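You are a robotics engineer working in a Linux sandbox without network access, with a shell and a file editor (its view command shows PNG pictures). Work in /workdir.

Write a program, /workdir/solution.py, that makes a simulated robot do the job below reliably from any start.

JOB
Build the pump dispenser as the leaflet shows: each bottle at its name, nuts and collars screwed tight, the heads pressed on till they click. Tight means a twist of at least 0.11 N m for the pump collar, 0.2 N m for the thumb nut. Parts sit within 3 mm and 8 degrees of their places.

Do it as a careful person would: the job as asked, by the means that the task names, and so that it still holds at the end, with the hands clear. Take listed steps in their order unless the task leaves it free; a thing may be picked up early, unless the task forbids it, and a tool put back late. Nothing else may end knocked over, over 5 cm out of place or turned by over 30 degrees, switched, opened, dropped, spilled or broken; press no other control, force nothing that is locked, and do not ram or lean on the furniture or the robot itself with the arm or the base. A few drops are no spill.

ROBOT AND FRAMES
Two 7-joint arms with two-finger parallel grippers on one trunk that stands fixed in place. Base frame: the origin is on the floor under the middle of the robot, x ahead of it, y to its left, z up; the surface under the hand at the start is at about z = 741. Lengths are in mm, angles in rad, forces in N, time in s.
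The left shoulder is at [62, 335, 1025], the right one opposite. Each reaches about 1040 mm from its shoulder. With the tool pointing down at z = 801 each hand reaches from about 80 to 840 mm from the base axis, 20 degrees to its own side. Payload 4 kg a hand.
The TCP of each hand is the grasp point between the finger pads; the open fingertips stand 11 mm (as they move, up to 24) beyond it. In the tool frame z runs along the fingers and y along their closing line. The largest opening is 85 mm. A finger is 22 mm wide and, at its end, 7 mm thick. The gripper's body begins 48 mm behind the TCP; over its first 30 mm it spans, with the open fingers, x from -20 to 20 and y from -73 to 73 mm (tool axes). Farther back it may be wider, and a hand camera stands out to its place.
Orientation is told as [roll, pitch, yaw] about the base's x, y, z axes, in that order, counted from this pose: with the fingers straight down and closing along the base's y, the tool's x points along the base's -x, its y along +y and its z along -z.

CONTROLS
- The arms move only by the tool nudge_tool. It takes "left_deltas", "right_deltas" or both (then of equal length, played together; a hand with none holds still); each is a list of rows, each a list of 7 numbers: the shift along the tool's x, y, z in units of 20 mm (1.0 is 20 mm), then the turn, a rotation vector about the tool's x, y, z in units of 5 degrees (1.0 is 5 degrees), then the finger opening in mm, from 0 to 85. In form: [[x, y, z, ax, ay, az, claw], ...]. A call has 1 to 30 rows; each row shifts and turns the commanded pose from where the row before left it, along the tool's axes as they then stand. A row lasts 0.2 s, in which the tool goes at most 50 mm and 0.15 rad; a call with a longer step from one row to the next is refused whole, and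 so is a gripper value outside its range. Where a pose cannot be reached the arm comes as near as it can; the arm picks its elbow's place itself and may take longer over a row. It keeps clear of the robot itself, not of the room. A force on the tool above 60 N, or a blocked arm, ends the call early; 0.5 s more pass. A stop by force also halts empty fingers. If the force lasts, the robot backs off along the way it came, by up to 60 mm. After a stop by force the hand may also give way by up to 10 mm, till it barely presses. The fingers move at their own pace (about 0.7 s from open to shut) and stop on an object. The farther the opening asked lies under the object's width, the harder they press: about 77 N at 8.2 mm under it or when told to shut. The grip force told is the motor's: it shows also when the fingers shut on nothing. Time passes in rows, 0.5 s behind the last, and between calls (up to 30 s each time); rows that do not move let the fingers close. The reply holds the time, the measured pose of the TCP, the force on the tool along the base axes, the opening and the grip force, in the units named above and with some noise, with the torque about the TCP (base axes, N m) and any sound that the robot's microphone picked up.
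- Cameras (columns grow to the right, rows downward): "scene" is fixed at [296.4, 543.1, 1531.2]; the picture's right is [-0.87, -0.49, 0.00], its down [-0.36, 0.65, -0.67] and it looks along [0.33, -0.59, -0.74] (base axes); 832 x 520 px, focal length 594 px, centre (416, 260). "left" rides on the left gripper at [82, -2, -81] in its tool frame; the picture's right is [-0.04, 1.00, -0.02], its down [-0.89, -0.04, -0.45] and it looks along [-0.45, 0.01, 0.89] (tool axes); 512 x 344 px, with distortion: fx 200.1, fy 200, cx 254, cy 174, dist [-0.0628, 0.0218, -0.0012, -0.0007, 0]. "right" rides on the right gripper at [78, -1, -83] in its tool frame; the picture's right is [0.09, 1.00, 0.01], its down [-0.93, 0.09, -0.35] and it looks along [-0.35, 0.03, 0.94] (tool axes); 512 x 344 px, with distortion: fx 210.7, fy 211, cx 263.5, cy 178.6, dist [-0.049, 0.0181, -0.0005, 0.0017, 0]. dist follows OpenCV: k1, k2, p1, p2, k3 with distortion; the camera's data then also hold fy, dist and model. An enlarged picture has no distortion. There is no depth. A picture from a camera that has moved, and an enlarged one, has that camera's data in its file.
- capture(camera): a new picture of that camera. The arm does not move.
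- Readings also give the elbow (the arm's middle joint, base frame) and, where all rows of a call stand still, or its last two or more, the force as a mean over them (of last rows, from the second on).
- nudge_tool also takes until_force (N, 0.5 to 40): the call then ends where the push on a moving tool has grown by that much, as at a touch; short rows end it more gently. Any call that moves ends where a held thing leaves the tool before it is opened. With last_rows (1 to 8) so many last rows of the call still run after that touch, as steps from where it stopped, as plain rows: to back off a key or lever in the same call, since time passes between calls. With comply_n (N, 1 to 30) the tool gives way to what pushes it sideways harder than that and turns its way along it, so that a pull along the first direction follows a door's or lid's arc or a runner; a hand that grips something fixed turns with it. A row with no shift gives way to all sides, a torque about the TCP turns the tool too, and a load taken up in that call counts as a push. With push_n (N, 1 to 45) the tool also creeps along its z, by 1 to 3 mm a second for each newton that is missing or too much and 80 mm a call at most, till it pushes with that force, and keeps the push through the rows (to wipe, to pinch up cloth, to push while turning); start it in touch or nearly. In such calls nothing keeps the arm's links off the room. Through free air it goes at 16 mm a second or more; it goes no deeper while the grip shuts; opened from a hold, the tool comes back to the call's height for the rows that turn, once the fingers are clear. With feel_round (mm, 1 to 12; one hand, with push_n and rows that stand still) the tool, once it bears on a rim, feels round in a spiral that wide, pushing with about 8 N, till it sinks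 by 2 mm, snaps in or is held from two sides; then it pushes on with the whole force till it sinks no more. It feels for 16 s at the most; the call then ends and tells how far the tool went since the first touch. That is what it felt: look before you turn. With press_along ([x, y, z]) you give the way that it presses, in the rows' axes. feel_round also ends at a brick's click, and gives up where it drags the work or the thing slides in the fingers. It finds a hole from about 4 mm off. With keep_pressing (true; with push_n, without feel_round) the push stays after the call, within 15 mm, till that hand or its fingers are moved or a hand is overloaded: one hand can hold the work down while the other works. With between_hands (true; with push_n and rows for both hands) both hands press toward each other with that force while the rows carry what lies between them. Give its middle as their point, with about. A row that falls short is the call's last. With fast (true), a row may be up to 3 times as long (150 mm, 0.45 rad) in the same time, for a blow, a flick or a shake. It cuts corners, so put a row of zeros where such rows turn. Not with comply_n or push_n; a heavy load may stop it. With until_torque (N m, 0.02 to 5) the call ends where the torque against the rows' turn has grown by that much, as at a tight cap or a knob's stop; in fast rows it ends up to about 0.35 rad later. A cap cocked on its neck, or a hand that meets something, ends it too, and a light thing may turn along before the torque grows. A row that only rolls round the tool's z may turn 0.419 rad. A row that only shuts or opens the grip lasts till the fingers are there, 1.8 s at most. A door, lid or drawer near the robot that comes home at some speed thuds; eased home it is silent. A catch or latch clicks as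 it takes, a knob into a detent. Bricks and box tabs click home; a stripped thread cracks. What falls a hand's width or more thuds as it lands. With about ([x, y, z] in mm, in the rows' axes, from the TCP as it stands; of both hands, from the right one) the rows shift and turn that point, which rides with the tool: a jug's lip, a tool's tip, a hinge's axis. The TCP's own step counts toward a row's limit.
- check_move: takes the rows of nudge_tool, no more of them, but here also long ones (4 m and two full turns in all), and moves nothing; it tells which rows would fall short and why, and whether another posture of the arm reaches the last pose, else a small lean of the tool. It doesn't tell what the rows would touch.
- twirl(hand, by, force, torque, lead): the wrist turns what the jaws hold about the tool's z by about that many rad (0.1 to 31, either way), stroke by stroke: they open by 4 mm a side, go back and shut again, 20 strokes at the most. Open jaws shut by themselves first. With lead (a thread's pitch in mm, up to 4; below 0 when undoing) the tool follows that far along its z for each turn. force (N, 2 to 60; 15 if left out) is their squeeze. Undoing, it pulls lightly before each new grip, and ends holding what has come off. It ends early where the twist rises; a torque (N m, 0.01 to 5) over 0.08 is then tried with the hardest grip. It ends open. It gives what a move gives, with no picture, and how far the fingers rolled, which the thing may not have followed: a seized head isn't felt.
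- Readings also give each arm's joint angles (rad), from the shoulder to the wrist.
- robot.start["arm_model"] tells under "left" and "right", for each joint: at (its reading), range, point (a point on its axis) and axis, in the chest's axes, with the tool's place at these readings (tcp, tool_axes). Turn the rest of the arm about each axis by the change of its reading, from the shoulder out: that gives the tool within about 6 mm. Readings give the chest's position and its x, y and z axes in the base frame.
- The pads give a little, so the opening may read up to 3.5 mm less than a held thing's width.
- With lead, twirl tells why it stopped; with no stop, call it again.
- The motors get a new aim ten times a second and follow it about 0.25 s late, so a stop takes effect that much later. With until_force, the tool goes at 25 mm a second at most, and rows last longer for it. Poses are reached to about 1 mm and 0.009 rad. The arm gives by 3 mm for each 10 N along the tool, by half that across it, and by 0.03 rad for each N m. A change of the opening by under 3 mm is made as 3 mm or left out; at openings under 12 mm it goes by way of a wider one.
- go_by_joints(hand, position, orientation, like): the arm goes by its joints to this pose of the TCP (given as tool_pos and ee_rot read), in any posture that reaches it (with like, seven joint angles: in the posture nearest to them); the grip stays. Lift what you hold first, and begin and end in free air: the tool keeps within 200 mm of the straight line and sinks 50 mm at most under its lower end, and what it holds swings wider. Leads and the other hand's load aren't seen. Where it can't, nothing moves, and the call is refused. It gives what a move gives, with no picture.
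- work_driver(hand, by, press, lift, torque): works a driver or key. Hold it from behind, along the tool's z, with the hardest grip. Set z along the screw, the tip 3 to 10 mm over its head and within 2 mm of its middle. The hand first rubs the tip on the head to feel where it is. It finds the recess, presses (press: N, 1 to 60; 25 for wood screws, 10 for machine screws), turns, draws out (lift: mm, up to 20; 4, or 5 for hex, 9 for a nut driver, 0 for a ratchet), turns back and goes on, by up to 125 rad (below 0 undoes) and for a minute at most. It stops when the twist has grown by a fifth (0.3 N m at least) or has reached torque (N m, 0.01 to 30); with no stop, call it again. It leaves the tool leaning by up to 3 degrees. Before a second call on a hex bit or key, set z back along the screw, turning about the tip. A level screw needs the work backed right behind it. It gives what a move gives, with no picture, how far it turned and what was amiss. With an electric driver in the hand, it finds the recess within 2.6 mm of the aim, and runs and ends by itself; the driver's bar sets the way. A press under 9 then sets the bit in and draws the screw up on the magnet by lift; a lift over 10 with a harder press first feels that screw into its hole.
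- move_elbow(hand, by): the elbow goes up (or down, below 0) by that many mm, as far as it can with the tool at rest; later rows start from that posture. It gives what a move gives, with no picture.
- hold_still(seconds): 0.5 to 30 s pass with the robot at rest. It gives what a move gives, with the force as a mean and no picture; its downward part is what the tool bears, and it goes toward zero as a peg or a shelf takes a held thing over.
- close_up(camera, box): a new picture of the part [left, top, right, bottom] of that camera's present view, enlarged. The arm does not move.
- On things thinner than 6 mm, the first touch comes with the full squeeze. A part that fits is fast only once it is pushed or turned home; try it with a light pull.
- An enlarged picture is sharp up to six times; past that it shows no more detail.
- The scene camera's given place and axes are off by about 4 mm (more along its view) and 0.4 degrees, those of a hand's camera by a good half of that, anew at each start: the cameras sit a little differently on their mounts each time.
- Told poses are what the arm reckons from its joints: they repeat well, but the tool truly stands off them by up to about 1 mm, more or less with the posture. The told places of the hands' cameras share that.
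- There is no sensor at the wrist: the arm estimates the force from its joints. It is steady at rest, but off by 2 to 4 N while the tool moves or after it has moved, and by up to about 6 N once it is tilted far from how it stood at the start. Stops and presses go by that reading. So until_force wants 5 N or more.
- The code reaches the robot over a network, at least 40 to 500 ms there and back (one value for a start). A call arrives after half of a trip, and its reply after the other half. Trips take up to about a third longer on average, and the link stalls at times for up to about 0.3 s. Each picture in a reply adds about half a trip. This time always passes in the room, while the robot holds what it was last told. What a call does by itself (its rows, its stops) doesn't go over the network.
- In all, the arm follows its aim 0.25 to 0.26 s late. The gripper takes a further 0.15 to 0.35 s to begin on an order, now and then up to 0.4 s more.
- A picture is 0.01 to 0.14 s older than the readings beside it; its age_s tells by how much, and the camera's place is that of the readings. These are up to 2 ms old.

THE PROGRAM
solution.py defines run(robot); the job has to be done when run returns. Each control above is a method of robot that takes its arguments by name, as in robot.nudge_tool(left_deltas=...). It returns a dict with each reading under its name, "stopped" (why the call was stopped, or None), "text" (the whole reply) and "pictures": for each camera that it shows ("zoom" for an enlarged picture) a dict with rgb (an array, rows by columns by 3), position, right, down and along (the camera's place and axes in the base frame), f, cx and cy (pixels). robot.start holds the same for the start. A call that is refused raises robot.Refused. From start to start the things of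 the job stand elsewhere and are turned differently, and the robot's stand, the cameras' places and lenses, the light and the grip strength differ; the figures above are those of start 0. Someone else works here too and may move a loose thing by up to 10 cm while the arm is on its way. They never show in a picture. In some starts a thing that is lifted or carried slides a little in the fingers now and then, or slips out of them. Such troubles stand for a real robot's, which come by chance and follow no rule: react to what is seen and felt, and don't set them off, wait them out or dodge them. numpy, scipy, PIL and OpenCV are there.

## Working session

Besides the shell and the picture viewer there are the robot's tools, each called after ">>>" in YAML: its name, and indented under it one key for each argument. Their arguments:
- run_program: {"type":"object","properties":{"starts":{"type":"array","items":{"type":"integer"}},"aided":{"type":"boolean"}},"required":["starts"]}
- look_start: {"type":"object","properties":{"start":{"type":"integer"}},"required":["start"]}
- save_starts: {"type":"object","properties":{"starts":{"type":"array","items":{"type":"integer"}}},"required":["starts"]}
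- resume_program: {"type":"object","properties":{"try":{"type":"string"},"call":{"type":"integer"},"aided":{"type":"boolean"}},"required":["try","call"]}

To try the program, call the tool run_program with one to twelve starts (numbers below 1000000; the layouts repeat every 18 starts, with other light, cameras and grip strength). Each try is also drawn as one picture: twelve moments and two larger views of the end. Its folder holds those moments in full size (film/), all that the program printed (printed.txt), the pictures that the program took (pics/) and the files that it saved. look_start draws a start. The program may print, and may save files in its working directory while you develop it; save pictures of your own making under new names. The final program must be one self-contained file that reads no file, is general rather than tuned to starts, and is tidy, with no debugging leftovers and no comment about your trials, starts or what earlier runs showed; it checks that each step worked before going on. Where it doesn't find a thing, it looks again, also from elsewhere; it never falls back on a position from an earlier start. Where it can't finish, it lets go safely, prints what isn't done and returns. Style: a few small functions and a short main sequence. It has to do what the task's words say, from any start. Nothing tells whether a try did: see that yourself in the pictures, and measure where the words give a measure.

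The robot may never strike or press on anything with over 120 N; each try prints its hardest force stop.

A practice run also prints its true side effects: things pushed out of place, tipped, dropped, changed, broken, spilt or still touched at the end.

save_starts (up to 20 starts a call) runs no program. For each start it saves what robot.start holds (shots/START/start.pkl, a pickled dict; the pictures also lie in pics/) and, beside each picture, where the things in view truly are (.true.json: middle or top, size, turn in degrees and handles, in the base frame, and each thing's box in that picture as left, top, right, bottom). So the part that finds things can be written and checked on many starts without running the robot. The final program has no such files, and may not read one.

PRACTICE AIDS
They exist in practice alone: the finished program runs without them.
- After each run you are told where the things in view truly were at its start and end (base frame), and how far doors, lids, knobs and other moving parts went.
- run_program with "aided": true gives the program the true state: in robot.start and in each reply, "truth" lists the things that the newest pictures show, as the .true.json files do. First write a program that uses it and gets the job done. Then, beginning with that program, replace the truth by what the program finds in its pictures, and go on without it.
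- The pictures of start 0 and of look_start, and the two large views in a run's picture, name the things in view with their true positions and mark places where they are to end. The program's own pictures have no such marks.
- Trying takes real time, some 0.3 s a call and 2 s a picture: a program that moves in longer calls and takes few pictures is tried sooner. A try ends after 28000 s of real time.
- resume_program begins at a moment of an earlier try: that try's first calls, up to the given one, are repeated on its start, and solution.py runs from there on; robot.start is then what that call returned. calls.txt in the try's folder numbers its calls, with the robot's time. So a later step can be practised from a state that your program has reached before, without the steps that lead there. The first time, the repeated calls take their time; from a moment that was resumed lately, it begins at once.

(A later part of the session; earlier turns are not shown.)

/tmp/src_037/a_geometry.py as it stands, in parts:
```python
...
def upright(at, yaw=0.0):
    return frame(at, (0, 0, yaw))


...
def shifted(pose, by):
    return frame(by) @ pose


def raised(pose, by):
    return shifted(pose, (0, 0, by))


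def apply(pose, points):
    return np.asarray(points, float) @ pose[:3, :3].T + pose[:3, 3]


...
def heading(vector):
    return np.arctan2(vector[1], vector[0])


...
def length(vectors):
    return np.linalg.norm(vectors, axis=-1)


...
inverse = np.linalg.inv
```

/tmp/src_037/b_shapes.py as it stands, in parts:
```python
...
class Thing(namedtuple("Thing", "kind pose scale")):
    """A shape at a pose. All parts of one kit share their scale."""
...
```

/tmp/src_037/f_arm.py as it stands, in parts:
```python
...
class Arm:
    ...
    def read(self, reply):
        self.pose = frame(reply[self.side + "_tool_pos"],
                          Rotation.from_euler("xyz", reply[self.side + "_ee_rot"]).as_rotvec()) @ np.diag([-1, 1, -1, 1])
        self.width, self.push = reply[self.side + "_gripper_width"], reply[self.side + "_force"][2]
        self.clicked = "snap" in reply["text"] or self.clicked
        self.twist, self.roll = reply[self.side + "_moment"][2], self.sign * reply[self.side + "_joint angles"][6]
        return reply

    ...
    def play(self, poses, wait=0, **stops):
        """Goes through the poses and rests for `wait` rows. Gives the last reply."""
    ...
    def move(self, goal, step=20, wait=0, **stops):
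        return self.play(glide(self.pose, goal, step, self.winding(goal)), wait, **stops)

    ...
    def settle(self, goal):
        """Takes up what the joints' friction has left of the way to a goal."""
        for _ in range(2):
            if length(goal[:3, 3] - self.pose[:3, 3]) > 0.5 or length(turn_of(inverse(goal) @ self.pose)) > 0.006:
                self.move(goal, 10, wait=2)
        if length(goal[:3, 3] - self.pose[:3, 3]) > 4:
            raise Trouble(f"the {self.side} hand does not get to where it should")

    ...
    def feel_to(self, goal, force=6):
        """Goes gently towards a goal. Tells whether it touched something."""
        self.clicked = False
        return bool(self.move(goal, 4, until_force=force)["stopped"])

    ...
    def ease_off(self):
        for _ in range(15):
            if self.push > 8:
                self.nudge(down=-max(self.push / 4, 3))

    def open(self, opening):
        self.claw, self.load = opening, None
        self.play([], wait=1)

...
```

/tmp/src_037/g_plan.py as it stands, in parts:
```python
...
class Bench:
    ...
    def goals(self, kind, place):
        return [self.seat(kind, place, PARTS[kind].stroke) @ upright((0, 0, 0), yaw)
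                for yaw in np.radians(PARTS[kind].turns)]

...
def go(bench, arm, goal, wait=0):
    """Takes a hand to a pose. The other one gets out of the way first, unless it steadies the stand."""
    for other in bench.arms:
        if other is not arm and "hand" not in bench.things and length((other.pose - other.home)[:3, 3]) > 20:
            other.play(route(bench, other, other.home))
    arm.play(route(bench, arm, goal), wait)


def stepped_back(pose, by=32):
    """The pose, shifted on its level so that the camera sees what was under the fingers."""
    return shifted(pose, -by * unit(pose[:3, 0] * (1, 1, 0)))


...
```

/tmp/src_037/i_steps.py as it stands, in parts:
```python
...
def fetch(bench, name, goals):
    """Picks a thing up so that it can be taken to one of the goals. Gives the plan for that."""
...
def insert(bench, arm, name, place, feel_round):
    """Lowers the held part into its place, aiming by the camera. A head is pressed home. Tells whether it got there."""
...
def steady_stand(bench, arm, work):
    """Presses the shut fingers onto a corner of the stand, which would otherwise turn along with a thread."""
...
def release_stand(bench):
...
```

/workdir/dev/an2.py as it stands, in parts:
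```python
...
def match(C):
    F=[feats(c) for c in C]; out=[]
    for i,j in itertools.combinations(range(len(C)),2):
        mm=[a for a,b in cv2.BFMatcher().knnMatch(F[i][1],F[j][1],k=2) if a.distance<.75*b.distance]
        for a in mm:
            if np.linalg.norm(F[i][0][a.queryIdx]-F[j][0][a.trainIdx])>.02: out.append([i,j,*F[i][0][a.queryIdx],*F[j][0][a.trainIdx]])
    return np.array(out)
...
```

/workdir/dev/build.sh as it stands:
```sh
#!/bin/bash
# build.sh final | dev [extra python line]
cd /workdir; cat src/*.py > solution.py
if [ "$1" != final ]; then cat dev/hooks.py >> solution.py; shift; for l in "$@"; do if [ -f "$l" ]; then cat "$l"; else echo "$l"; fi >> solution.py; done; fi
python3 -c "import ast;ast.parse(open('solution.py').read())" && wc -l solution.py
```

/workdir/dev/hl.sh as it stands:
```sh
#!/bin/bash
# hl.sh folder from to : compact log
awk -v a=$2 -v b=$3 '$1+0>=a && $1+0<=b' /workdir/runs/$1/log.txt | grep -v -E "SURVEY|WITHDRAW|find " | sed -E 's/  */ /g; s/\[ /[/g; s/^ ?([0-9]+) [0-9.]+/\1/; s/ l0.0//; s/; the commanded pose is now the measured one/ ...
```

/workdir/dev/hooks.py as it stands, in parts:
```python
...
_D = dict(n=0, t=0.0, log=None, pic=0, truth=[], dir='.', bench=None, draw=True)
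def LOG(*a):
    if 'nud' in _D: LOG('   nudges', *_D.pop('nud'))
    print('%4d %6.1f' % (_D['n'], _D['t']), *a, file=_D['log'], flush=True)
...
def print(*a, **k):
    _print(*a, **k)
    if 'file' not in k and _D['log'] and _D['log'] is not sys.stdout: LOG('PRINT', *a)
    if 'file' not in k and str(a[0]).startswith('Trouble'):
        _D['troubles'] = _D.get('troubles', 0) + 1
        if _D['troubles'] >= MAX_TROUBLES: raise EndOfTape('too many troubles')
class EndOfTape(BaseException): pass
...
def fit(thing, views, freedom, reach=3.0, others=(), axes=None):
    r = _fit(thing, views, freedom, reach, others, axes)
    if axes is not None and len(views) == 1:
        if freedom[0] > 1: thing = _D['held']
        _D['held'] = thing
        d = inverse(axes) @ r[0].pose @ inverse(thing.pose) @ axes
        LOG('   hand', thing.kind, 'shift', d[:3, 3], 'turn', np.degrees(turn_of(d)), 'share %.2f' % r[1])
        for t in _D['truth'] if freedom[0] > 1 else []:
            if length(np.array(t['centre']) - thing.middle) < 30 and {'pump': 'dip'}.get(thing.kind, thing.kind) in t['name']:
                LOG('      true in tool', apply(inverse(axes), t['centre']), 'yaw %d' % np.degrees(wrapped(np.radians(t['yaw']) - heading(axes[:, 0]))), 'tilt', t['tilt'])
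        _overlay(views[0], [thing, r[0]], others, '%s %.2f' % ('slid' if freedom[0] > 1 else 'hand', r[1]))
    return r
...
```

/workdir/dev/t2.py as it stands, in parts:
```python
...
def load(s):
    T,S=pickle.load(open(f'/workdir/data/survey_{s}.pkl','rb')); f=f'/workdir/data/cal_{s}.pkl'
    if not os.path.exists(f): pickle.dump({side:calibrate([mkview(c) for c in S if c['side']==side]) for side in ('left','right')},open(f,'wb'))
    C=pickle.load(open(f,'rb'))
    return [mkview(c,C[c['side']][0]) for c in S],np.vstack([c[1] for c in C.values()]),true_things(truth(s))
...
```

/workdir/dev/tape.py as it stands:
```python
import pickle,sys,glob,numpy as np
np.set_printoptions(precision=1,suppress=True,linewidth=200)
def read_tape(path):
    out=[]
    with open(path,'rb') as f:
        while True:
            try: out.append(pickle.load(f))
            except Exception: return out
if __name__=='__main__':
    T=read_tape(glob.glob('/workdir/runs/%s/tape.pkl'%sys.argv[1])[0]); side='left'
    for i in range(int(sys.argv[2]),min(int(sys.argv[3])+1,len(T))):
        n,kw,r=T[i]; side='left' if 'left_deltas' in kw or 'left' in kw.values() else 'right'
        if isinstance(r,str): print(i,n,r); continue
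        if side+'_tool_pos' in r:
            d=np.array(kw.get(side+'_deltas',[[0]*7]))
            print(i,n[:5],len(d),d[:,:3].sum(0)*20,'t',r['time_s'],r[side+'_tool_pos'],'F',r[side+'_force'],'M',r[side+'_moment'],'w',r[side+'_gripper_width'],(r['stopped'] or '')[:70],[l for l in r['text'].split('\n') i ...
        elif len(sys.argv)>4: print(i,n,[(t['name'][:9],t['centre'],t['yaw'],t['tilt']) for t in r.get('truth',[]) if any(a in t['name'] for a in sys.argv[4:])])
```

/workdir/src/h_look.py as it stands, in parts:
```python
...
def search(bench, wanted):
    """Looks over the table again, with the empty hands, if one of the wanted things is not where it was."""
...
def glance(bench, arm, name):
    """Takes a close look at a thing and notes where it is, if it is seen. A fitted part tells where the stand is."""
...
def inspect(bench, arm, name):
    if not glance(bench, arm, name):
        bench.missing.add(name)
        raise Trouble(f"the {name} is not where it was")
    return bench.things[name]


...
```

```bash
cd /workdir && grep -A1 "hand head" /tmp/holds.txt | grep -v '^--' | sed 's/hand head//; s/true in tool//' | paste -sd' ' | sed 's/ 0\([0-9][0-9]_start\)/\n0\1/g' | tr -s ' '
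```

```text
029_start1 0.57 || 503 1426.2 shift [ 2.1 0.3 -3.7] turn [ 0. 7.5 -0. ] share 0.72 503 1426.2 [-9.7 4.2 7.3] yaw -68 tilt 0
029_start1 0.57 || 513 1453.8 shift [ 0.9 -0. -1.7] turn [ 0. -1. -0.] share 0.64 513 1453.8 [-9.9 4.5 7.5] yaw -68 tilt 8
029_start1 0.68 || 524 1482.3 shift [ 3.2 -0.3 -5. ] turn [0. 2. 0.1] share 0.76 524 1482.3 [-10.5 4.2 7.5] yaw -68 tilt 7
029_start1 0.64 || 534 1509.7 shift [ 1. 0.2 -1.4] turn [ 0. -0.1 -0. ] share 0.66 534 1509.7 [-9.7 4.6 7.3] yaw -68 tilt 7
029_start1 0.61 || 545 1537.9 shift [ 1.4 -0.3 -1.5] turn [0. 0.2 0. ] share 0.71 545 1537.9 [-10.1 4. 8. ] yaw -69 tilt 7
029_start1 0.61 || 555 1565.2 shift [ 1.5 0.1 -2.1] turn [ 0. 1. -0.] share 0.77 555 1565.2 [-10.2 3.9 7.8] yaw -69 tilt 7
029_start1 0.75 || 567 1595.0 shift [-1. 0.3 1.2] turn [ 0. -0.4 -0. ] share 0.69 567 1595.0 [-10.2 4.4 7. ] yaw -69 tilt 7
029_start1 0.75 || 577 1621.8 shift [-2.4 0. 2.7] turn [ 0. -2.3 -0. ] share 0.63 577 1621.8 [-9.6 3.7 7.5] yaw -69 tilt 7
029_start1 0.71 || 601 1673.6 shift [-1.5 0.2 1.7] turn [ 0. -1.3 -0. ] share 0.69 601 1673.6 [-9.7 4.3 7.8] yaw -69 tilt 7
029_start1 0.67 || 628 1705.2 shift [-0.2 -0.2 0.9] turn [ 0. 2.3 -0. ] share 0.80 628 1705.2 [-9.8 4.1 7.7] yaw -69 tilt 5
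029_start1 0.73 || 655 1737.0 shift [-1.2 0. 1.7] turn [ 0. 0.9 -0. ] share 0.77 655 1737.0 [-10. 3.9 8.2] yaw -69 tilt 5
029_start1 0.70 || 681 1767.9 shift [ 0.6 0.2 -0.8] turn [-0. 2.8 0.1] share 0.75 681 1767.9 [-9.4 4.6 9. ] yaw -69 tilt 4
029_start1 0.66 || 709 1800.7 shift [-1. 0.2 0.8] turn [-0. 2. 0.] share 0.78 709 1800.7 [-9.8 4.1 9.3] yaw -69 tilt 1
029_start1 0.67 || 737 1833.5 shift [-0.4 0. 1.1] turn [-0. 0.9 -0. ] share 0.74 737 1833.5 [-9.3 4.7 9.6] yaw -69 tilt 2
029_start4 0.58 || 504 1668.5 shift [-6.8 0.3 9.4] turn [-0. -2.7 -0.1] share 0.56 504 1668.5 [-12.6 4.3 6.8] yaw -69 tilt 0
029_start4 0.53 || 527 1710.2 shift [ 2.2 0.4 -2.5] turn [0. 4.8 0. ] share 0.76 527 1710.2 [-13.8 -5.2 6.5] yaw -110 tilt 0
029_start4 0.76 || 548 1747.2 shift [-0.1 0.2 0. ] turn [-0. 0.7 0.1] share 0.80 548 1747.2 [-13.2 -4.9 6.4] yaw -110 tilt 4
029_start4 0.79 || 573 1794.4 shift [ 0.9 0.7 -1.4] turn [0. 0.8 0.1] share 0.77 573 1794.4 [-14.1 -2.3 7.4] yaw -100 tilt 0
031_start7 0.69 || 69 181.5 shift [-3.1 -0. 1.6] turn [0. 6.6 0.1] share 0.70 69 181.5 [-12.8 -2.6 6.3] yaw -89 tilt 90
032_start6 0.32 || 810 1939.6 shift [-8.8 -0.1 4. ] turn [ 0.1 10.7 -0. ] share 0.70 810 1939.6 [-9.7 8.1 6.6] yaw 126 tilt 178
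032_start6 0.66 || 831 1966.4 shift [-0.3 -0.1 0.2] turn [ 0. -0.4 -0. ] share 0.65 831 1966.4 [-10.4 7.8 6.2] yaw 124 tilt 170
032_start6 0.30 || 843 1987.8 shift [ 3.2 0. -3.7] turn [-0. -4.7 0. ] share 0.53 843 1987.8 [-9.8 -5.1 7.6] yaw 67 tilt 179
032_start6 0.49 || 860 2008.5 shift [0.4 0.3 0.2] turn [-0. -1. 0.] share 0.52 860 2008.5 [-10. -4.8 6.7] yaw 67 tilt 175
032_start6 0.46 || 884 2053.8 shift [ 6.8 -0.1 -7.4] turn [ 0. -11.7 -0.1] share 0.58 884 2053.8 [-9.3 -5.4 5.3] yaw 66 tilt 177
032_start6 0.50 || 911 2104.9 shift [-2.6 -0.1 5.1] turn [ 0.1 -7.1 -0. ] share 0.67 911 2104.9 [-6.6 -5.4 1.8] yaw 65 tilt 175
032_start6 0.40 || 925 2130.0 shift [-0.6 -0.3 -3.1] turn [0. 7. 0.] share 0.63 925 2130.0 [-10.4 3.2 6.3] yaw 102 tilt 178
032_start6 0.59 || 943 2152.3 shift [ 3.2 -0.2 -0.8] turn [ 0. -12.5 0.1] share 0.61 943 2152.3 [-11. 3.5 6.1] yaw 101 tilt 174
032_start6 0.62 || 967 2198.3 shift [ 3.7 0.1 -2.5] turn [ -0. -12.7 0. ] share 0.65 967 2198.3 [-10.5 3.2 5.6] yaw 101 tilt 174
032_start6 0.55 || 991 2249.1 shift [-6.8 0.1 8.4] turn [ -0. -10. 0.] share 0.55 991 2249.1 [-10.8 2.6 5.9] yaw 102 tilt 173
032_start6 0.32 || 1066 2452.1 shift [-8. -0.6 1.5] turn [0.1 4.3 0. ] share 0.63 1066 2452.1 [-10.8 6.4 7.4] yaw 123 tilt 174
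032_start6 0.52 || 1086 2482.4 shift [-2.7 -0.4 5.2] turn [ 0.1 -4.7 0. ] share 0.49 1086 2482.4 [-8.4 7. 7.3] yaw 123 tilt 176
032_start6 0.24 || 1101 2509.0 shift [-7.6 0.7 -1.2] turn [-0.1 5.5 -0. ] share 0.56 1101 2509.0 [-11. 6.8 6.7] yaw 124 tilt 177
032_start6 0.60 || 1119 2531.1 shift [-2.2 -0.1 2.5] turn [ 0. -0.8 0. ] share 0.61 1119 2531.1 [-10.2 7.6 6.4] yaw 123 tilt 169
032_start6 0.55 || 1142 2558.8 shift [4.8 0.1 1.9] turn [ 0. -13.6 -0. ] share 0.52 1142 2558.8 [-8.4 7.6 1.2] yaw 118 tilt 148
032_start6 0.64 || 1167 2594.7 shift [ 2.5 -0.3 0.9] turn [ 0. -8.6 0. ] share 0.51 1167 2594.7 [-6.3 6.4 0.4] yaw 119 tilt 152
032_start6 0.20 || 1259 2868.2 shift [-7.2 -0.4 5. ] turn [0. 5.4 0. ] share 0.60 1259 2868.2 [-10.4 7.5 9.5] yaw 121 tilt 174
032_start6 0.66 || 1274 2898.4 shift [ 1.1 0.3 -5. ] turn [-0.1 8.7 0.1] share 0.78 1274 2898.4 [ 0. -12.3 18. ] yaw -101 tilt 87
032_start6 0.64 || 1291 2937.1 shift [-2.3 0.2 2.1] turn [0.1 2.4 0. ] share 0.76 1291 2937.1 [-6.3 13.1 19.9] yaw 13 tilt 7
032_start6 0.60 || 1303 2958.9 shift [-1.3 0.2 1.9] turn [ 0. -2.5 0. ] share 0.72 1303 2958.9 [-12.7 -4.6 8. ] yaw -106 tilt 0
034_start14 0.63 || 53 129.2 shift [ 1.9 0. -3.2] turn [0. 2.8 0. ] share 0.63 53 129.2 [-9.4 -6.3 10.4] yaw -121 tilt 1
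034_start14 0.60 || 490 1404.4 shift [-3.9 0.2 4. ] turn [ 0. -1. -0.] share 0.79 490 1404.4 [-10.3 -6.7 9.1] yaw -122 tilt 1
034_start14 0.69 || 509 1424.8 shift [-2.3 -0.1 3.1] turn [-0. -1. 0.] share 0.82 509 1424.8 [-10.5 -6.1 9.5] yaw -122 tilt 1
034_start17 0.58 || 570 1674.8 shift [-2.9 0.5 3. ] turn [-0. -1.2 -0.1] share 0.64 570 1674.8 [-11. 2.9 6.8] yaw -73 tilt 0
034_start17 0.66 || 596 1719.9 shift [-2.4 0.3 0.4] turn [-0.1 11.9 -0. ] share 0.49 596 1719.9 [11.1 -5.7 10.3] yaw 120 tilt 0
034_start17 0.58 || 611 1747.4 shift [-1.5 -0.6 2.1] turn [ 0. -2.4 -0. ] share 0.67 611 1747.4 [-10.6 3. 7.6] yaw -75 tilt 0
034_start17 0.58 || 631 1780.2 shift [-2.5 -0.2 5. ] turn [-0. -0.7 0.1] share 0.62 631 1780.2 [-10.6 -3.5 9.1] yaw -105 tilt 0
037_start12 0.61 || 498 1626.8 shift [-2.4 0.4 3. ] turn [-0.1 -0.9 -0. ] share 0.67 498 1626.8 [-11.4 3. 7.7] yaw -75 tilt 0
037_start12 0.47 || 530 1677.3 shift [-3.4 0.3 4.7] turn [-0.1 -0.2 -0. ] share 0.57 530 1677.3 [-11.8 3.3 7.7] yaw -76 tilt 0
037_start12 0.35 || 613 1898.2 shift [-3.1 -0.5 7.5] turn [ 0.1 -14.7 -0.1] share 0.47 613 1898.2 [ 9.8 -6.6 12.7] yaw 122 tilt 0
037_start12 0.35 || 640 1941.9 shift [ 7.4 0.4 -11.4] turn [-0. -1.6 -0. ] share 0.36 640 1941.9 [-0.9 -5.7 13.3] yaw 98 tilt 74
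037_start12 0.26 || 671 1990.7 shift [-8.4 0.4 7.2] turn [-0.1 -5.1 -0. ] share 0.27 671 1990.7 [-3. -6.2 9. ] yaw 86 tilt 96
037_start12 0.13 || 702 2043.5 shift [ 1. -0.2 -3.6] turn [-0. -4. -0.] share 0.17 702 2043.5 [-2.5 -6.4 9.2] yaw 86 tilt 96
037_start12 0.59 || 775 2265.8 shift [-5. 0.2 7.2] turn [-0. 15. -0.] share 0.62 775 2265.8 [-1.1 11.7 17.6] yaw 81 tilt 87
037_start15 0.53 || 541 1537.1 shift [-2.7 -0.7 2.9] turn [ 0.1 -2.7 -0.1] share 0.67 541 1537.1 [-10.1 -5. 7.3] yaw -120 tilt 0
037_start15 0.52 || 572 1587.0 shift [ 6.4 -0.6 -4. ] turn [ 0. -13.9 0. ] share 0.65 572 1587.0 [-10.7 -5.1 8.6] yaw -119 tilt 1
037_start15 0.66 || 590 1610.5 shift [-8.7 0.1 9.2] turn [ -0. -13.6 0. ] share 0.63 590 1610.5 [-10.5 -4.7 9.4] yaw -118 tilt 14
037_start16 0.50 || 514 1643.1 shift [-3.1 -0.7 4.5] turn [ 0.1 -1.1 -0. ] share 0.58 514 1643.1 [-12.1 2.6 9. ] yaw -75 tilt 0
037_start16 0.61 || 545 1696.0 shift [-4.1 0. 5.1] turn [ 0. -2.8 -0.3] share 0.47 545 1696.0 [-13.8 -3.6 9.8] yaw -103 tilt 0
037_start16 0.70 || 574 1741.9 shift [-2.5 -0.2 3.6] turn [ 0. -2.8 0.2] share 0.71 574 1741.9 [-13.4 -3.8 9.7] yaw -105 tilt 0
037_start3 0.58 || 54 128.5 shift [-0.9 0. 1.8] turn [-0. -1.7 0. ] share 0.61 54 128.5 [12.2 7.5 10. ] yaw 51 tilt 0
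037_start3 0.65 || 571 1662.2 shift [-1.8 0.6 1.8] turn [-0. -2.6 -0.1] share 0.84 571 1662.2 [11.7 6.4 8. ] yaw 60 tilt 0
037_start3 0.60 || 596 1697.2 shift [-1.9 0.7 2. ] turn [ 0. -2.4 -0. ] share 0.77 596 1697.2 [-12.8 -0.9 7.9] yaw -91 tilt 1
037_start3 0.67 || 618 1728.0 shift [-1.6 -0.3 2.1] turn [ 0. -2.7 0.3] share 0.85 618 1728.0 [-13.2 -0.4 8.9] yaw -92 tilt 0
```

```bash
cd /workdir && cat > dev/hp.py <<'E'
import sys,re; sys.path.insert(0,'/workdir/dev')
from tape import read_tape
kind=sys.argv[1]
for d in sys.argv[2:]:
    tape=read_tape(f'/workdir/runs/{d}/tape.pkl'); L=open(f'/workdir/runs/{d}/log.txt').read().split('\n')
    for i,l in enumerate(L):
        m=re.match(r'\s*(\d+)\s+\S+ INSERT (\w+) %s (\d) \S+ (\w+)'%kind,l)
        if not m: continue
        side=m[2]
        for k in L[i+1:i+12]:
            f=re.match(r'\s*(\d+)\s+\S+\s+feel (\w+) off \[(.*)\]',k)
            if f: break
        else: continue
        n=int(f[1]); z0=tape[n][2][side+'_tool_pos'][2]-float(f[3].split()[2])+5; out=[]
        for j in range(n,min(n+40,len(tape))):
            nm,kw,r=tape[j]
            if isinstance(r,str): break
            z=r[side+'_tool_pos'][2]-z0; F=r[side+'_force']
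            tag='R' if 'feel_round' in kw else 'W' if len(kw.get(side+'_deltas',[]))==13 else ''
            out.append('%s%.1f/%.0f%s'%(tag,z,F[2],'SNAP' if 'snap' in r['text'] else ''))
            if 'snap' in r['text'] or (j>n+1 and F[2]<3) or len(out)>17: break
        print(d[:3],d[9:],n,m[4][0],' '.join(out))
E
python3 dev/hp.py head 029_start4 034_start14 034_start17 037_start12 037_start15 037_start16 037_start3
```

```text
034 14 496 F 2.0/1 1.5/5 1.2/9 1.2/13 0.7/17 -1.5/20 -1.6/26 -1.5/17 -1.4/12 -1.3/8 -1.2/5 4.9/-12
034 17 576 F 0.2/4 -1.4/7 -2.2/11 -6.0/13SNAP
034 17 615 F -1.5/4 -6.2/4SNAP
034 17 637 F 0.8/8 -1.0/10 -5.4/10SNAP
037 12 504 F 0.5/8 -0.1/11 -0.8/15 W-1.6/13 -1.7/17 -1.8/22 -3.5/24 W-6.6/22SNAP
037 12 536 F 0.3/7 -0.6/11 -0.5/15 W-1.6/15 -1.6/18 -1.8/23 W-3.2/21 -3.2/26 -3.4/30 W-7.0/26SNAP
037 12 619 F -5.1/-2 -5.9/3 -5.9/6 -6.0/11 -6.2/16 W-6.3/14 -6.2/19 -6.3/23 W-6.4/25 -6.4/28 -6.4/33 W-6.4/32 -6.5/37 -9.3/39 W-28.0/17 -28.0/12 -27.9/9 -27.8/5
037 12 646 T -6.2/-2 -9.6/-1 -10.6/2
037 12 677 T -4.7/-2 -8.8/-2 -12.6/-2
037 15 545 F 1.2/7 0.4/11 0.0/16 W-1.9/14 -1.9/19 -2.3/24 W-3.7/21 -3.8/26 -4.0/31 W-8.0/25SNAP
037 15 576 F 8.0/2 7.0/6 6.1/10 5.9/14 W5.1/14 5.1/18 5.2/23 W3.2/20 3.3/14 3.5/10 3.7/7 12.2/0
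037 15 596 T 7.7/3 7.1/7 6.2/10 R6.4/9 6.1/12 5.7/17 W4.3/15 4.1/18 4.0/23 W3.2/23 1.9/27 1.9/33 W1.3/30 1.2/36 1.1/40 W0.9/39 1.0/26 1.2/19
037 16 518 F 0.6/6 -0.3/11 -0.5/15 W-1.1/12 -1.2/17 -1.3/21 -2.7/24 W-6.4/20SNAP
037 16 551 F 0.5/7 -0.2/10 -0.4/15 W-1.3/16 -1.4/21 -1.3/25 W-6.5/19SNAP
037 16 578 F 0.6/2 0.4/7 0.2/12 -0.4/16 W-1.2/13 -1.1/18 -1.2/23 W-4.6/20 -4.7/26 -4.8/31 W-6.6/29SNAP
037 3 577 F -0.9/4 -2.5/7 -6.4/5SNAP
037 3 600 F -0.5/8 -1.4/12 -2.7/15 W-6.0/11SNAP
037 3 624 F -1.7/8 -4.3/10 -6.5/12SNAP
```

```bash
cd /workdir && cat dev/x_jam.py; python3 - <<'E'
import sys; sys.path.insert(0,'dev')
from tape import read_tape
import glob
for d in ['037_start15','037_start12','035_start14','036_start14']:
    t=read_tape(f'runs/{d}/tape.pkl')
    for i,(n,k,r) in enumerate(t):
        if 'feel_round' in k: print(d,i,r['time_s']-t[i-1][2]['time_s'],r['stopped'],[l for l in r['text'].split('\n') if not l.startswith(('left_','right_','chest','time'))], [k for k in r if not k.startswith(('left_','right_','chest','time'))])
E
sed -n 555,565p runs/037_start15/calls.txt | cut -c1-150
```

```text
def _run(robot):
    arm = Arm.__new__(Arm); arm.robot, arm.side, arm.sign, arm.shoulder, arm.claw, arm.load, arm.clicked = robot, 'right', -1, np.array([60, -330, 1025]), 0, None, False
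    arm.read(robot.start)
    def show(label, r): LOG(label, r['right_tool_pos'], r['right_ee_rot'], r['right_force'], r['right_moment'], r['right_gripper_width'])
    show('start', robot.start)
    for step in PLAN:
        if step[0] == 'down': r = arm.move(raised(arm.pose, -step[1]), 4, wait=1)
        if step[0] == 'turn': r = arm.move(arm.pose @ frame((0, 0, 24), np.radians(step[1])) @ frame((0, 0, -24)), 4, wait=1)
        if step[0] == 'shift': r = arm.move(shifted(arm.pose, step[1]), 4, wait=1)
        show(step, r)
    r = robot.close_up(camera='right', box=[150, 100, 380, 260])
    LOG([(t['name'], t['centre'], t['tilt'], t['foot_top_z']) for t in r['truth'] if abs(t['centre'][1] + 55) < 20])
037_start15 599 16.899999999999864 None ["right joints allow a turn about the tool's z of: [3.665, -4.189]", 'the right tool went since the first touch: [-1.0, 0.5, 0.0]'] ['stopped', 'text', "right joints allow a turn about the tool's z of", 'the right tool went since the first touch', 'truth', 'pictures']
555 1559.6 s nudge_tool
556 1560.8 s nudge_tool
557 1561.9 s nudge_tool
558 1563.5 s nudge_tool
559 1564.9 s nudge_tool
560 1566.8 s nudge_tool
561 1567.0 s close_up
562 1572.3 s nudge_tool
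563 1572.5 s close_up
564 1573.9 s nudge_tool
565 1576.1 s nudge_tool
```

```bash
cd /workdir && cat > dev/x_round.py <<'E'
RESUME = ('037_start15', 561)
_fit_part = fit_part
def fit_part(bench, name, kind, place):
    if name != 'head 2': return _fit_part(bench, name, kind, place)
    plan = fetch(bench, name, bench.goals(kind, place)); arm = plan.arm
    helper = [a for a in bench.arms if a is not arm][0]
    for dx, dy, wide, force, held in CASES:
        pose = bench.goals(kind, place)[0] @ inverse(arm.load.pose)
        go(bench, arm, stepped_back(raised(pose, 15)), wait=4)
        if held and 'hand' not in bench.things:
            bench.things['hand'] = Thing('hand', arm.pose, 1.0); steady_stand(bench, helper, bench.things['collar 2'])
        if not held: release_stand(bench)
        inspect(bench, arm, bench.anchor); glance(bench, arm, 'collar 2')
        LOG('truth', [(apply(inverse(arm.pose), t['centre']), t['tilt']) for t in _D['truth'] if 'head' in t['name'] and length(t['centre'] - arm.held.middle) < 25])
        pose = bench.goals(kind, place)[0] @ inverse(arm.load.pose)
        axes = upright(pose[:3, 3], heading(pose[:, 0]))
        off = shifted(pose, axes[:3, :3] @ (dx, dy, 0))
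        def show(l, r=None): return '%s%s/%.0f%s' % (l, apply(inverse(axes), arm.pose[:3, 3]), arm.push, 'SNAP' * arm.clicked)
        arm.move(raised(off, 10), 10, wait=2); arm.settle(raised(off, 10))
        arm.feel_to(raised(off, -5), 6); o = [show('feel')]; t0 = _D['t']
        r = arm.play([], wait=2, push_n=force, feel_round=wide, press_along=(-arm.pose[2, :3]).tolist())
        o += [show('round'), '%.0fs' % (_D['t'] - t0), np.array(r[arm.side + '_force']) @ axes[:3, :3], r['stopped'] or '']
        LOG('CASE', dx, dy, wide, force, held, *o)
        arm.ease_off(); arm.move(raised(arm.pose, 14), 7); LOG('CASE   pull', arm.push)
        if arm.clicked: break
    raise EndOfTape('done')
E
dev/build.sh dev dev/x_round.py "CASES=[(4,0,8,10,1),(-4,0,8,10,1),(3,0,5,10,1),(-3,0,5,10,1),(0,3,5,10,1),(0,0,8,10,1),(5,0,12,10,1),(4,0,8,10,0),(-4,0,8,10,0),(3,0,5,10,0),(-3,0,5,10,0),(0,0,8,10,0)]"
```

```text
1801 solution.py
```

>>> resume_program:
  try: "037_start15"
  call: 561
  aided: true

```text
start 15: the program ran to its end; ended at 1959 s after 127 calls; force stops 0; side effects: pd head1 is still touched; picture: runs/038_start15/film.png
truly, at the start (base frame, mm): dispenser stand middle [716.0, -114.0, 799.0], turned -123.0 degrees; shampoo refill bottle middle [838.0, 254.0, 795.0], turned -137.0 degrees; dip tube pump middle [752.0, -370.0, 808.0], turned 170.0 degrees; conditioner refill bottle middle [831.0, 55.0, 795.0], turned -85.0 degrees; dip tube pump middle [748.0, -414.0, 808.0], turned 28.0 degrees; body wash refill bottle middle [738.0, 237.0, 795.0], turned -73.0 degrees; dip tube pump middle [744.0, -458.0, 808.0], turned 99.0 degrees; locking bar middle [504.0, 84.0, 755.0], turned -130.0 degrees; pump collar middle [543.0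, -165.0, 749.0], turned -107.0 degrees; pump head middle [556.0, -286.0, 747.0], turned -126.0 degrees; pump collar middle [692.0, 54.0, 749.0], turned -97.0 degrees; pump head middle [752.0, -297.0, 747.0], turned -169.0 degrees; pump collar middle [694.0, -317.0, 749.0], turned -94.0 degrees; pump head middle [654.0, -442.0, 747.0], turned -120.0 degrees; thumb nut middle [469.0, -272.0, 746.0], turned -152.0 degrees; thumb nut middle [713.0, 125.0, 746.0], turned -143.0 degrees
truly, at the end (base frame, mm): dispenser stand middle [658.0, -98.0, 799.0], turned -110.0 degrees; shampoo refill bottle middle [676.0, -45.0, 808.0], turned -110.0 degrees; dip tube pump middle [677.0, -44.0, 830.0], turned -167.0 degrees; conditioner refill bottle middle [657.0, -98.0, 808.0], turned -110.0 degrees; dip tube pump middle [657.0, -99.0, 830.0], turned 48.0 degrees; body wash refill bottle middle [638.0, -151.0, 808.0], turned -110.0 degrees; dip tube pump middle [638.0, -151.0, 830.0], turned 130.0 degrees; locking bar middle [657.0, -98.0, 844.0], turned -110.0 degrees; pump collar middle [657.0, -98.0, 859.0], turned -163.0 degrees; pump head middle [666.0, -40.0, 888.0], turned -110.0 degrees; pump collar middle [676.0, -45.0, 859.0], turned 51.0 degrees; pump head middle [645.0, -97.0, 906.0], turned -110.0 degrees; pump collar middle [638.0, -151.0, 859.0], turned -106.0 degrees; pump head middle [654.0, -442.0, 747.0], turned -120.0 degrees; thumb nut middle [621.0, -199.0, 854.0], turned -161.0 degrees; thumb nut middle [694.0, 3.0, 854.0], turned -162.0 degrees
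Trouble: the collar 3 is not where it was
cut: done
```

```bash
cd /workdir; grep -E "CASE|truth|see bar" runs/038_start15/log.txt | awk '$1>565' | tr -s ' ' | cut -d' ' -f4- | sed 's/see bar.*moved/bar moved/'; dev/hl.sh 037_start15 375 400;  dev/hl.sh 037_start15 440 480 | head -30
```

```text
bar moved [ 2.3 -3.4 0. ] -0.8 share 0.67
truth [(array([-10.4, -5.9, 18.3]), 0)]
CASE 4 0 8 10 1 feel[ 4.9 -0.1 1.3]/0 round[ 7.6 -5.9 0.7]/7 17s [ 1.5 -0.4 7. ] 
CASE pull -1.0
bar moved [7.5 0.5 0. ] 0.0 share 0.52
truth [(array([-10.9, -5.3, 18.4]), 1)]
CASE -4 0 8 10 1 feel[-3.5 -0.2 1.2]/-0 round[-1.6 -6.4 0.8]/8 17s [1. 0.4 7.7] 
CASE pull -1.4
bar moved [ 0.7 -0. 0. ] -1.2 share 0.66
truth [(array([-10.8, -5.6, 18.9]), 0)]
CASE 3 0 5 10 1 feel[ 2.9 -0.3 1.6]/-0 round[ 5.5 -5.1 0.4]/8 17s [1.7 0.1 7.7] 
CASE pull -1.6
bar moved [ 4. -4.9 0. ] -0.5 share 0.66
truth [(array([-10.4, -5.2, 18.4]), 1)]
CASE -3 0 5 10 1 feel[-2.2 -0.3 2.1]/2 round[-3.9 -5.4 0.5]/7 17s [ 0.9 -1.4 7.4] 
CASE pull -1.8
bar moved [-2.2 -4. 0. ] 0.2 share 0.71
truth [(array([-10.3, -5.1, 18.1]), 1)]
CASE 0 3 5 10 1 feel[1. 2.3 1.5]/1 round[6.2 3.1 0.8]/8 17s [-0.4 1.3 8. ] 
CASE pull -0.3
bar moved [4.3 6.7 0. ] -0.3 share 0.58
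truth [(array([-10.8, -5.2, 17.9]), 1)]
CASE 0 0 8 10 1 feel[ 0.7 -0.3 1.9]/3 round[5.8 2.5 0.6]/6 17s [-0.7 0.3 5.8] 
CASE pull -0.1
bar moved [3.7 6.1 0. ] 0.3 share 0.58
truth [(array([-10.3, -4.8, 18.1]), 1)]
CASE 5 0 12 10 1 feel[ 5.6 -0.4 1.4]/0 round[ 3.8 -5.8 1.2]/8 17s [ 1. -1.5 8.4] 
CASE pull -0.1
bar moved [2.6 5.1 0. ] 0.0 share 0.66
truth [(array([-9.7, -5.7, 18.8]), 1)]
CASE 4 0 8 10 0 feel[5. 0.9 1.4]/0 round[3.7 5.1 0.4]/8 17s [-2.5 -0.6 7.9] 
CASE pull -0.7
bar moved [0.8 6.8 0. ] 0.1 share 0.65
truth [(array([-10.1, -5. , 18. ]), 1)]
CASE -4 0 8 10 0 feel[-3.5 0.4 1.5]/2 round[-1.3 -5.9 0.6]/8 17s [ 0.1 -0.1 8.3] 
CASE pull -0.6
bar moved [-2. -6.5 0. ] -0.4 share 0.61
truth [(array([-10.1, -5.1, 18.5]), 1)]
CASE 3 0 5 10 0 feel[3.6 0.2 1.2]/0 round[ 5.8 -4.8 0.6]/7 17s [2. 0.2 7.2] 
CASE pull 0.0
bar moved [ 3.8 -5.5 0. ] -0.3 share 0.61
truth [(array([-10.8, -5.1, 17.9]), 2)]
CASE -3 0 5 10 0 feel[-2.7 0.2 1.5]/1 round[1.2 4.6 0.4]/9 17s [-1.6 1.4 8.9] 
CASE pull -0.4
bar moved [-1.7 6.9 0. ] -0.5 share 0.67
truth [(array([-10.3, -5.5, 17.8]), 2)]
CASE 0 0 8 10 0 feel[0.4 0. 2.1]/2 round[ 0.4 -6.5 0.6]/8 17s [ 1.7 -0.7 8.3] 
CASE pull -1.0
377 shut 30.4 at [538. -162.9 770.7] roll -0.7
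380 INSERT left collar 2 0 False
382 hand collar shift [-1.3 -0.4 0.1] turn [-0. 0.2 -0. ] share 0.73
382 hand collar shift [-3.9 -0.5 4.4] turn [0. -11.2 -0. ] share 0.86
382 true in tool [-3.5 0.1 11.3] yaw -106 tilt 2
383 see bar@[643.2 -86.8 839.9] y78.3 moved [-0.4 -0.7 0. ] -0.0 share 0.85
384 see pump@[643.5 -86. 773.7] y-101.7 moved [0.2 0.8 0. ] 0.0 share 0.92
388 feel False off [-0.3 -0.3 4. ] push 6.3
390 SCREW_DOWN collar 2 0
390 STEADY_STAND left collar@[643.5 -86. 857.6] y-26.7
393 feel True off [1.5 -0.2 29.8] push 2.1
399 nudges [+4 z777.2 F7] [+4 z777.1 F12] [+4 z777.1 F17] [+4 z777.1 F22]
399 see collar@[645. -87.1 857.6] y-26.7 moved [1.6 -1.1 0. ] 0.0 share 0.88
464 TRACK_DOWN collar 3
464 suspects 17s collar@[692.4 -235.2 739.5] y0.0 0.69 | collar@[692.4 -235.2 739.5] y0.0 l0.0 0.70 | collar@[618.7 -137.3 857.6] y-105.6 l0.0 0.14 |
470 see collar@[651.6 -150.1 753.8] y165.9 l87.8 moved [-2.7 0.3 0. ] -6.7 share 0.44
470 see collar@[651.9 -150.3 753.8] y-14.8 l92.2 moved [-1.9 2.4 0. ] -7.3 share 0.38
470 see collar@[654.1 -147. 753.6] y165.7 l87.8 moved [2.4 3.1 -0.2] -0.1 share 0.54
470 see collar@[651.7 -142.3 759.3] y-176.9 l93.5 moved [-0. 3.5 -0.8] 0.2 share 0.51
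470 see collar@[652.8 -137.6 757.3] y179.3 l90.1 moved [-0.9 5.7 0.7] 12.6 share 0.57
470 see collar@[654.2 -151.1 762. ] y164.7 l81.1 moved [0. -0.1 -0.9] -6.7 share 0.58
470 see collar@[651.9 -143.5 763.3] y179.1 l96.4 moved [0.1 1.7 0.5] 15.0 share 0.37
470 see collar@[653.5 -139.9 748.4] y175.7 l87.8 moved [-0.4 2.7 -2.2] 8.1 share 0.51
470 see collar@[654.4 -147.3 755.8] y160.1 l77.1 moved [0.1 -1.1 -1. ] -6.7 share 0.45
470 see collar@[654.3 -143. 762.1] y174.9 l94.9 moved [2.4 3.5 -0.1] -2.5 share 0.43
470 see collar@[654.9 -140.8 749.9] y164.5 l81.3 moved [0.6 -0.1 -1.3] 15.7 share 0.59
470 see collar@[653.5 -150.8 756.8] y163.9 l80.4 moved [-0.6 -2.2 -2.7] -5.7 share 0.51
470 suspects 9s collar@[692.8 -235. 739.5] y0.0 0.77 | collar@[692.8 -235. 739.5] y0.0 l0.0 0.76 | collar@[645.8 -158.3 762.1] y5.9 l10.2 0.51 |
470 PICK_UP collar 3 right side15 tilt0
472 see collar@[692.5 -235.1 739.5] y0.0 moved [-0.3 -0.1 0. ] 0.0 share 0.85
474 feel False off [-0.6 -0.3 0.5] push -0.2
476 shut 30.1 at [692.7 -235.4 768.6] roll -0.0
479 INSERT right collar 3 60 False
```

```bash
cd /workdir && dev/hl.sh 038_start15 570 612 | cut -c1-170; python3 - <<'E'
import re,numpy as np
np.set_printoptions(precision=1,suppress=True)
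L=[l for l in open('runs/038_start15/log.txt') if l.split()[0].isdigit() and int(l.split()[0])>565]
C=[np.array(re.search(r'@\[(.*?)\]',l)[1].split(),float)[:2] for l in L if 'see collar' in l]
K=[l for l in L if 'CASE' in l and 'round' in l]
a=np.radians(11); R=np.array([[np.cos(a),np.sin(a)],[-np.sin(a),np.cos(a)]])
for i,k in enumerate(K[:-1]):
    h=np.array(re.search(r'round\[(.*?)\]',k)[1].split(),float)
    print(k.split()[3:8], 'hand',h,'collar',R@(C[i+1]-C[i]),'rel',h[:2]-R@(C[i+1]-C[i]))
E
tail -1 runs/038_start15/log.txt
```

```text
570 STEADY_STAND left collar@[634.8 -84.7 849.6] y-31.8
573 feel True off [0.8 0.7 29.6] push 4.1
578 nudges [+4 z777.0 F9] [+4 z776.9 F14] [+4 z777.0 F20] [+4 z776.9 F24]
578 see bar@[637.1 -88.1 839.9] y72.3 moved [2.3 -3.4 0. ] -0.8 share 0.67
579 see collar@[637.3 -88.3 849.6] y-32.7 moved [0.2 -0.2 0. ] 0.0 share 0.97
579 truth [(array([-10.4, -5.9, 18.3]), 0)]
583 feel True off [0.9 0.1 6.3] push 0.2
584 round ['the right tool went since the first touch: [3.7, -5.3, -0.8]']
584 CASE 4 0 8 10 1 feel[4.9 -0.1 1.3]/0 round[7.6 -5.9 0.7]/7 17s [1.5 -0.4 7. ] 
585 CASE pull -1.0
587 see bar@[644.8 -87.8 839.9] y72.3 moved [7.5 0.5 0. ] 0.0 share 0.52
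588 see collar@[644. -91.5 849.6] y-32.7 moved [-0.7 -3.7 0. ] 0.0 share 0.87
588 truth [(array([-10.9, -5.3, 18.4]), 1)]
592 feel True off [0.5 -0.1 6.2] push -0.4
593 round ['the right tool went since the first touch: [2.7, -5.8, -0.7]']
593 CASE -4 0 8 10 1 feel[-3.5 -0.2 1.2]/-0 round[-1.6 -6.4 0.8]/8 17s [1. 0.4 7.7] 
594 CASE pull -1.4
596 see bar@[644.7 -91.6 839.9] y71.1 moved [0.7 -0. 0. ] -1.2 share 0.66
597 see collar@[642.9 -97.2 849.6] y-33.9 moved [-1.8 -5.6 0. ] 0.0 share 0.84
597 truth [(array([-10.8, -5.6, 18.9]), 0)]
601 feel True off [-0. -0.3 6.6] push -0.4
602 round ['the right tool went since the first touch: [2.8, -5.1, -0.9]']
602 CASE 3 0 5 10 1 feel[2.9 -0.3 1.6]/-0 round[5.5 -5.1 0.4]/8 17s [1.7 0.1 7.7] 
603 CASE pull -1.6
605 see bar@[646.9 -102. 839.9] y70.7 moved [4. -4.9 0. ] -0.5 share 0.66
606 see collar@[647.6 -100.5 849.6] y-34.3 moved [0.7 1.5 0. ] 0.0 share 0.93
606 truth [(array([-10.4, -5.2, 18.4]), 1)]
610 feel True off [0.9 -0.1 7.1] push 2.0
611 round ['the right tool went since the first touch: [-0.4, -5.7, -1.0]']
611 CASE -3 0 5 10 1 feel[-2.2 -0.3 2.1]/2 round[-3.9 -5.4 0.5]/7 17s [0.9 -1.4 7.4] 
612 CASE pull -1.8
['4', '0', '8', '10', '1'] hand [ 7.6 -5.9  0.7] collar [ 6.  -4.4] rel [ 1.6 -1.5]
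['-4', '0', '8', '10', '1'] hand [-1.6 -6.4  0.8] collar [-2.2 -5.4] rel [ 0.6 -1. ]
['3', '0', '5', '10', '1'] hand [ 5.5 -5.1  0.4] collar [ 4.  -4.1] rel [ 1.5 -1. ]
['-3', '0', '5', '10', '1'] hand [-3.9 -5.4  0.5] collar [-4.  -4.7] rel [ 0.1 -0.7]
['0', '3', '5', '10', '1'] hand [6.2 3.1 0.8] collar [5.  3.6] rel [ 1.2 -0.5]
['0', '0', '8', '10', '1'] hand [5.8 2.5 0.6] collar [4.2 3.2] rel [ 1.6 -0.7]
['5', '0', '12', '10', '1'] hand [ 3.8 -5.8  1.2] collar [2.6 3.3] rel [ 1.2 -9.1]
['4', '0', '8', '10', '0'] hand [3.7 5.1 0.4] collar [1.8 5.4] rel [ 1.9 -0.3]
['-4', '0', '8', '10', '0'] hand [-1.3 -5.9  0.6] collar [-2.2 -4.9] rel [ 0.9 -1. ]
['3', '0', '5', '10', '0'] hand [ 5.8 -4.8  0.6] collar [ 3.8 -4.9] rel [2.  0.1]
['-3', '0', '5', '10', '0'] hand [1.2 4.6 0.4] collar [-0.8  5.3] rel [ 2.  -0.7]
 688 1958.8 END real 1461
```

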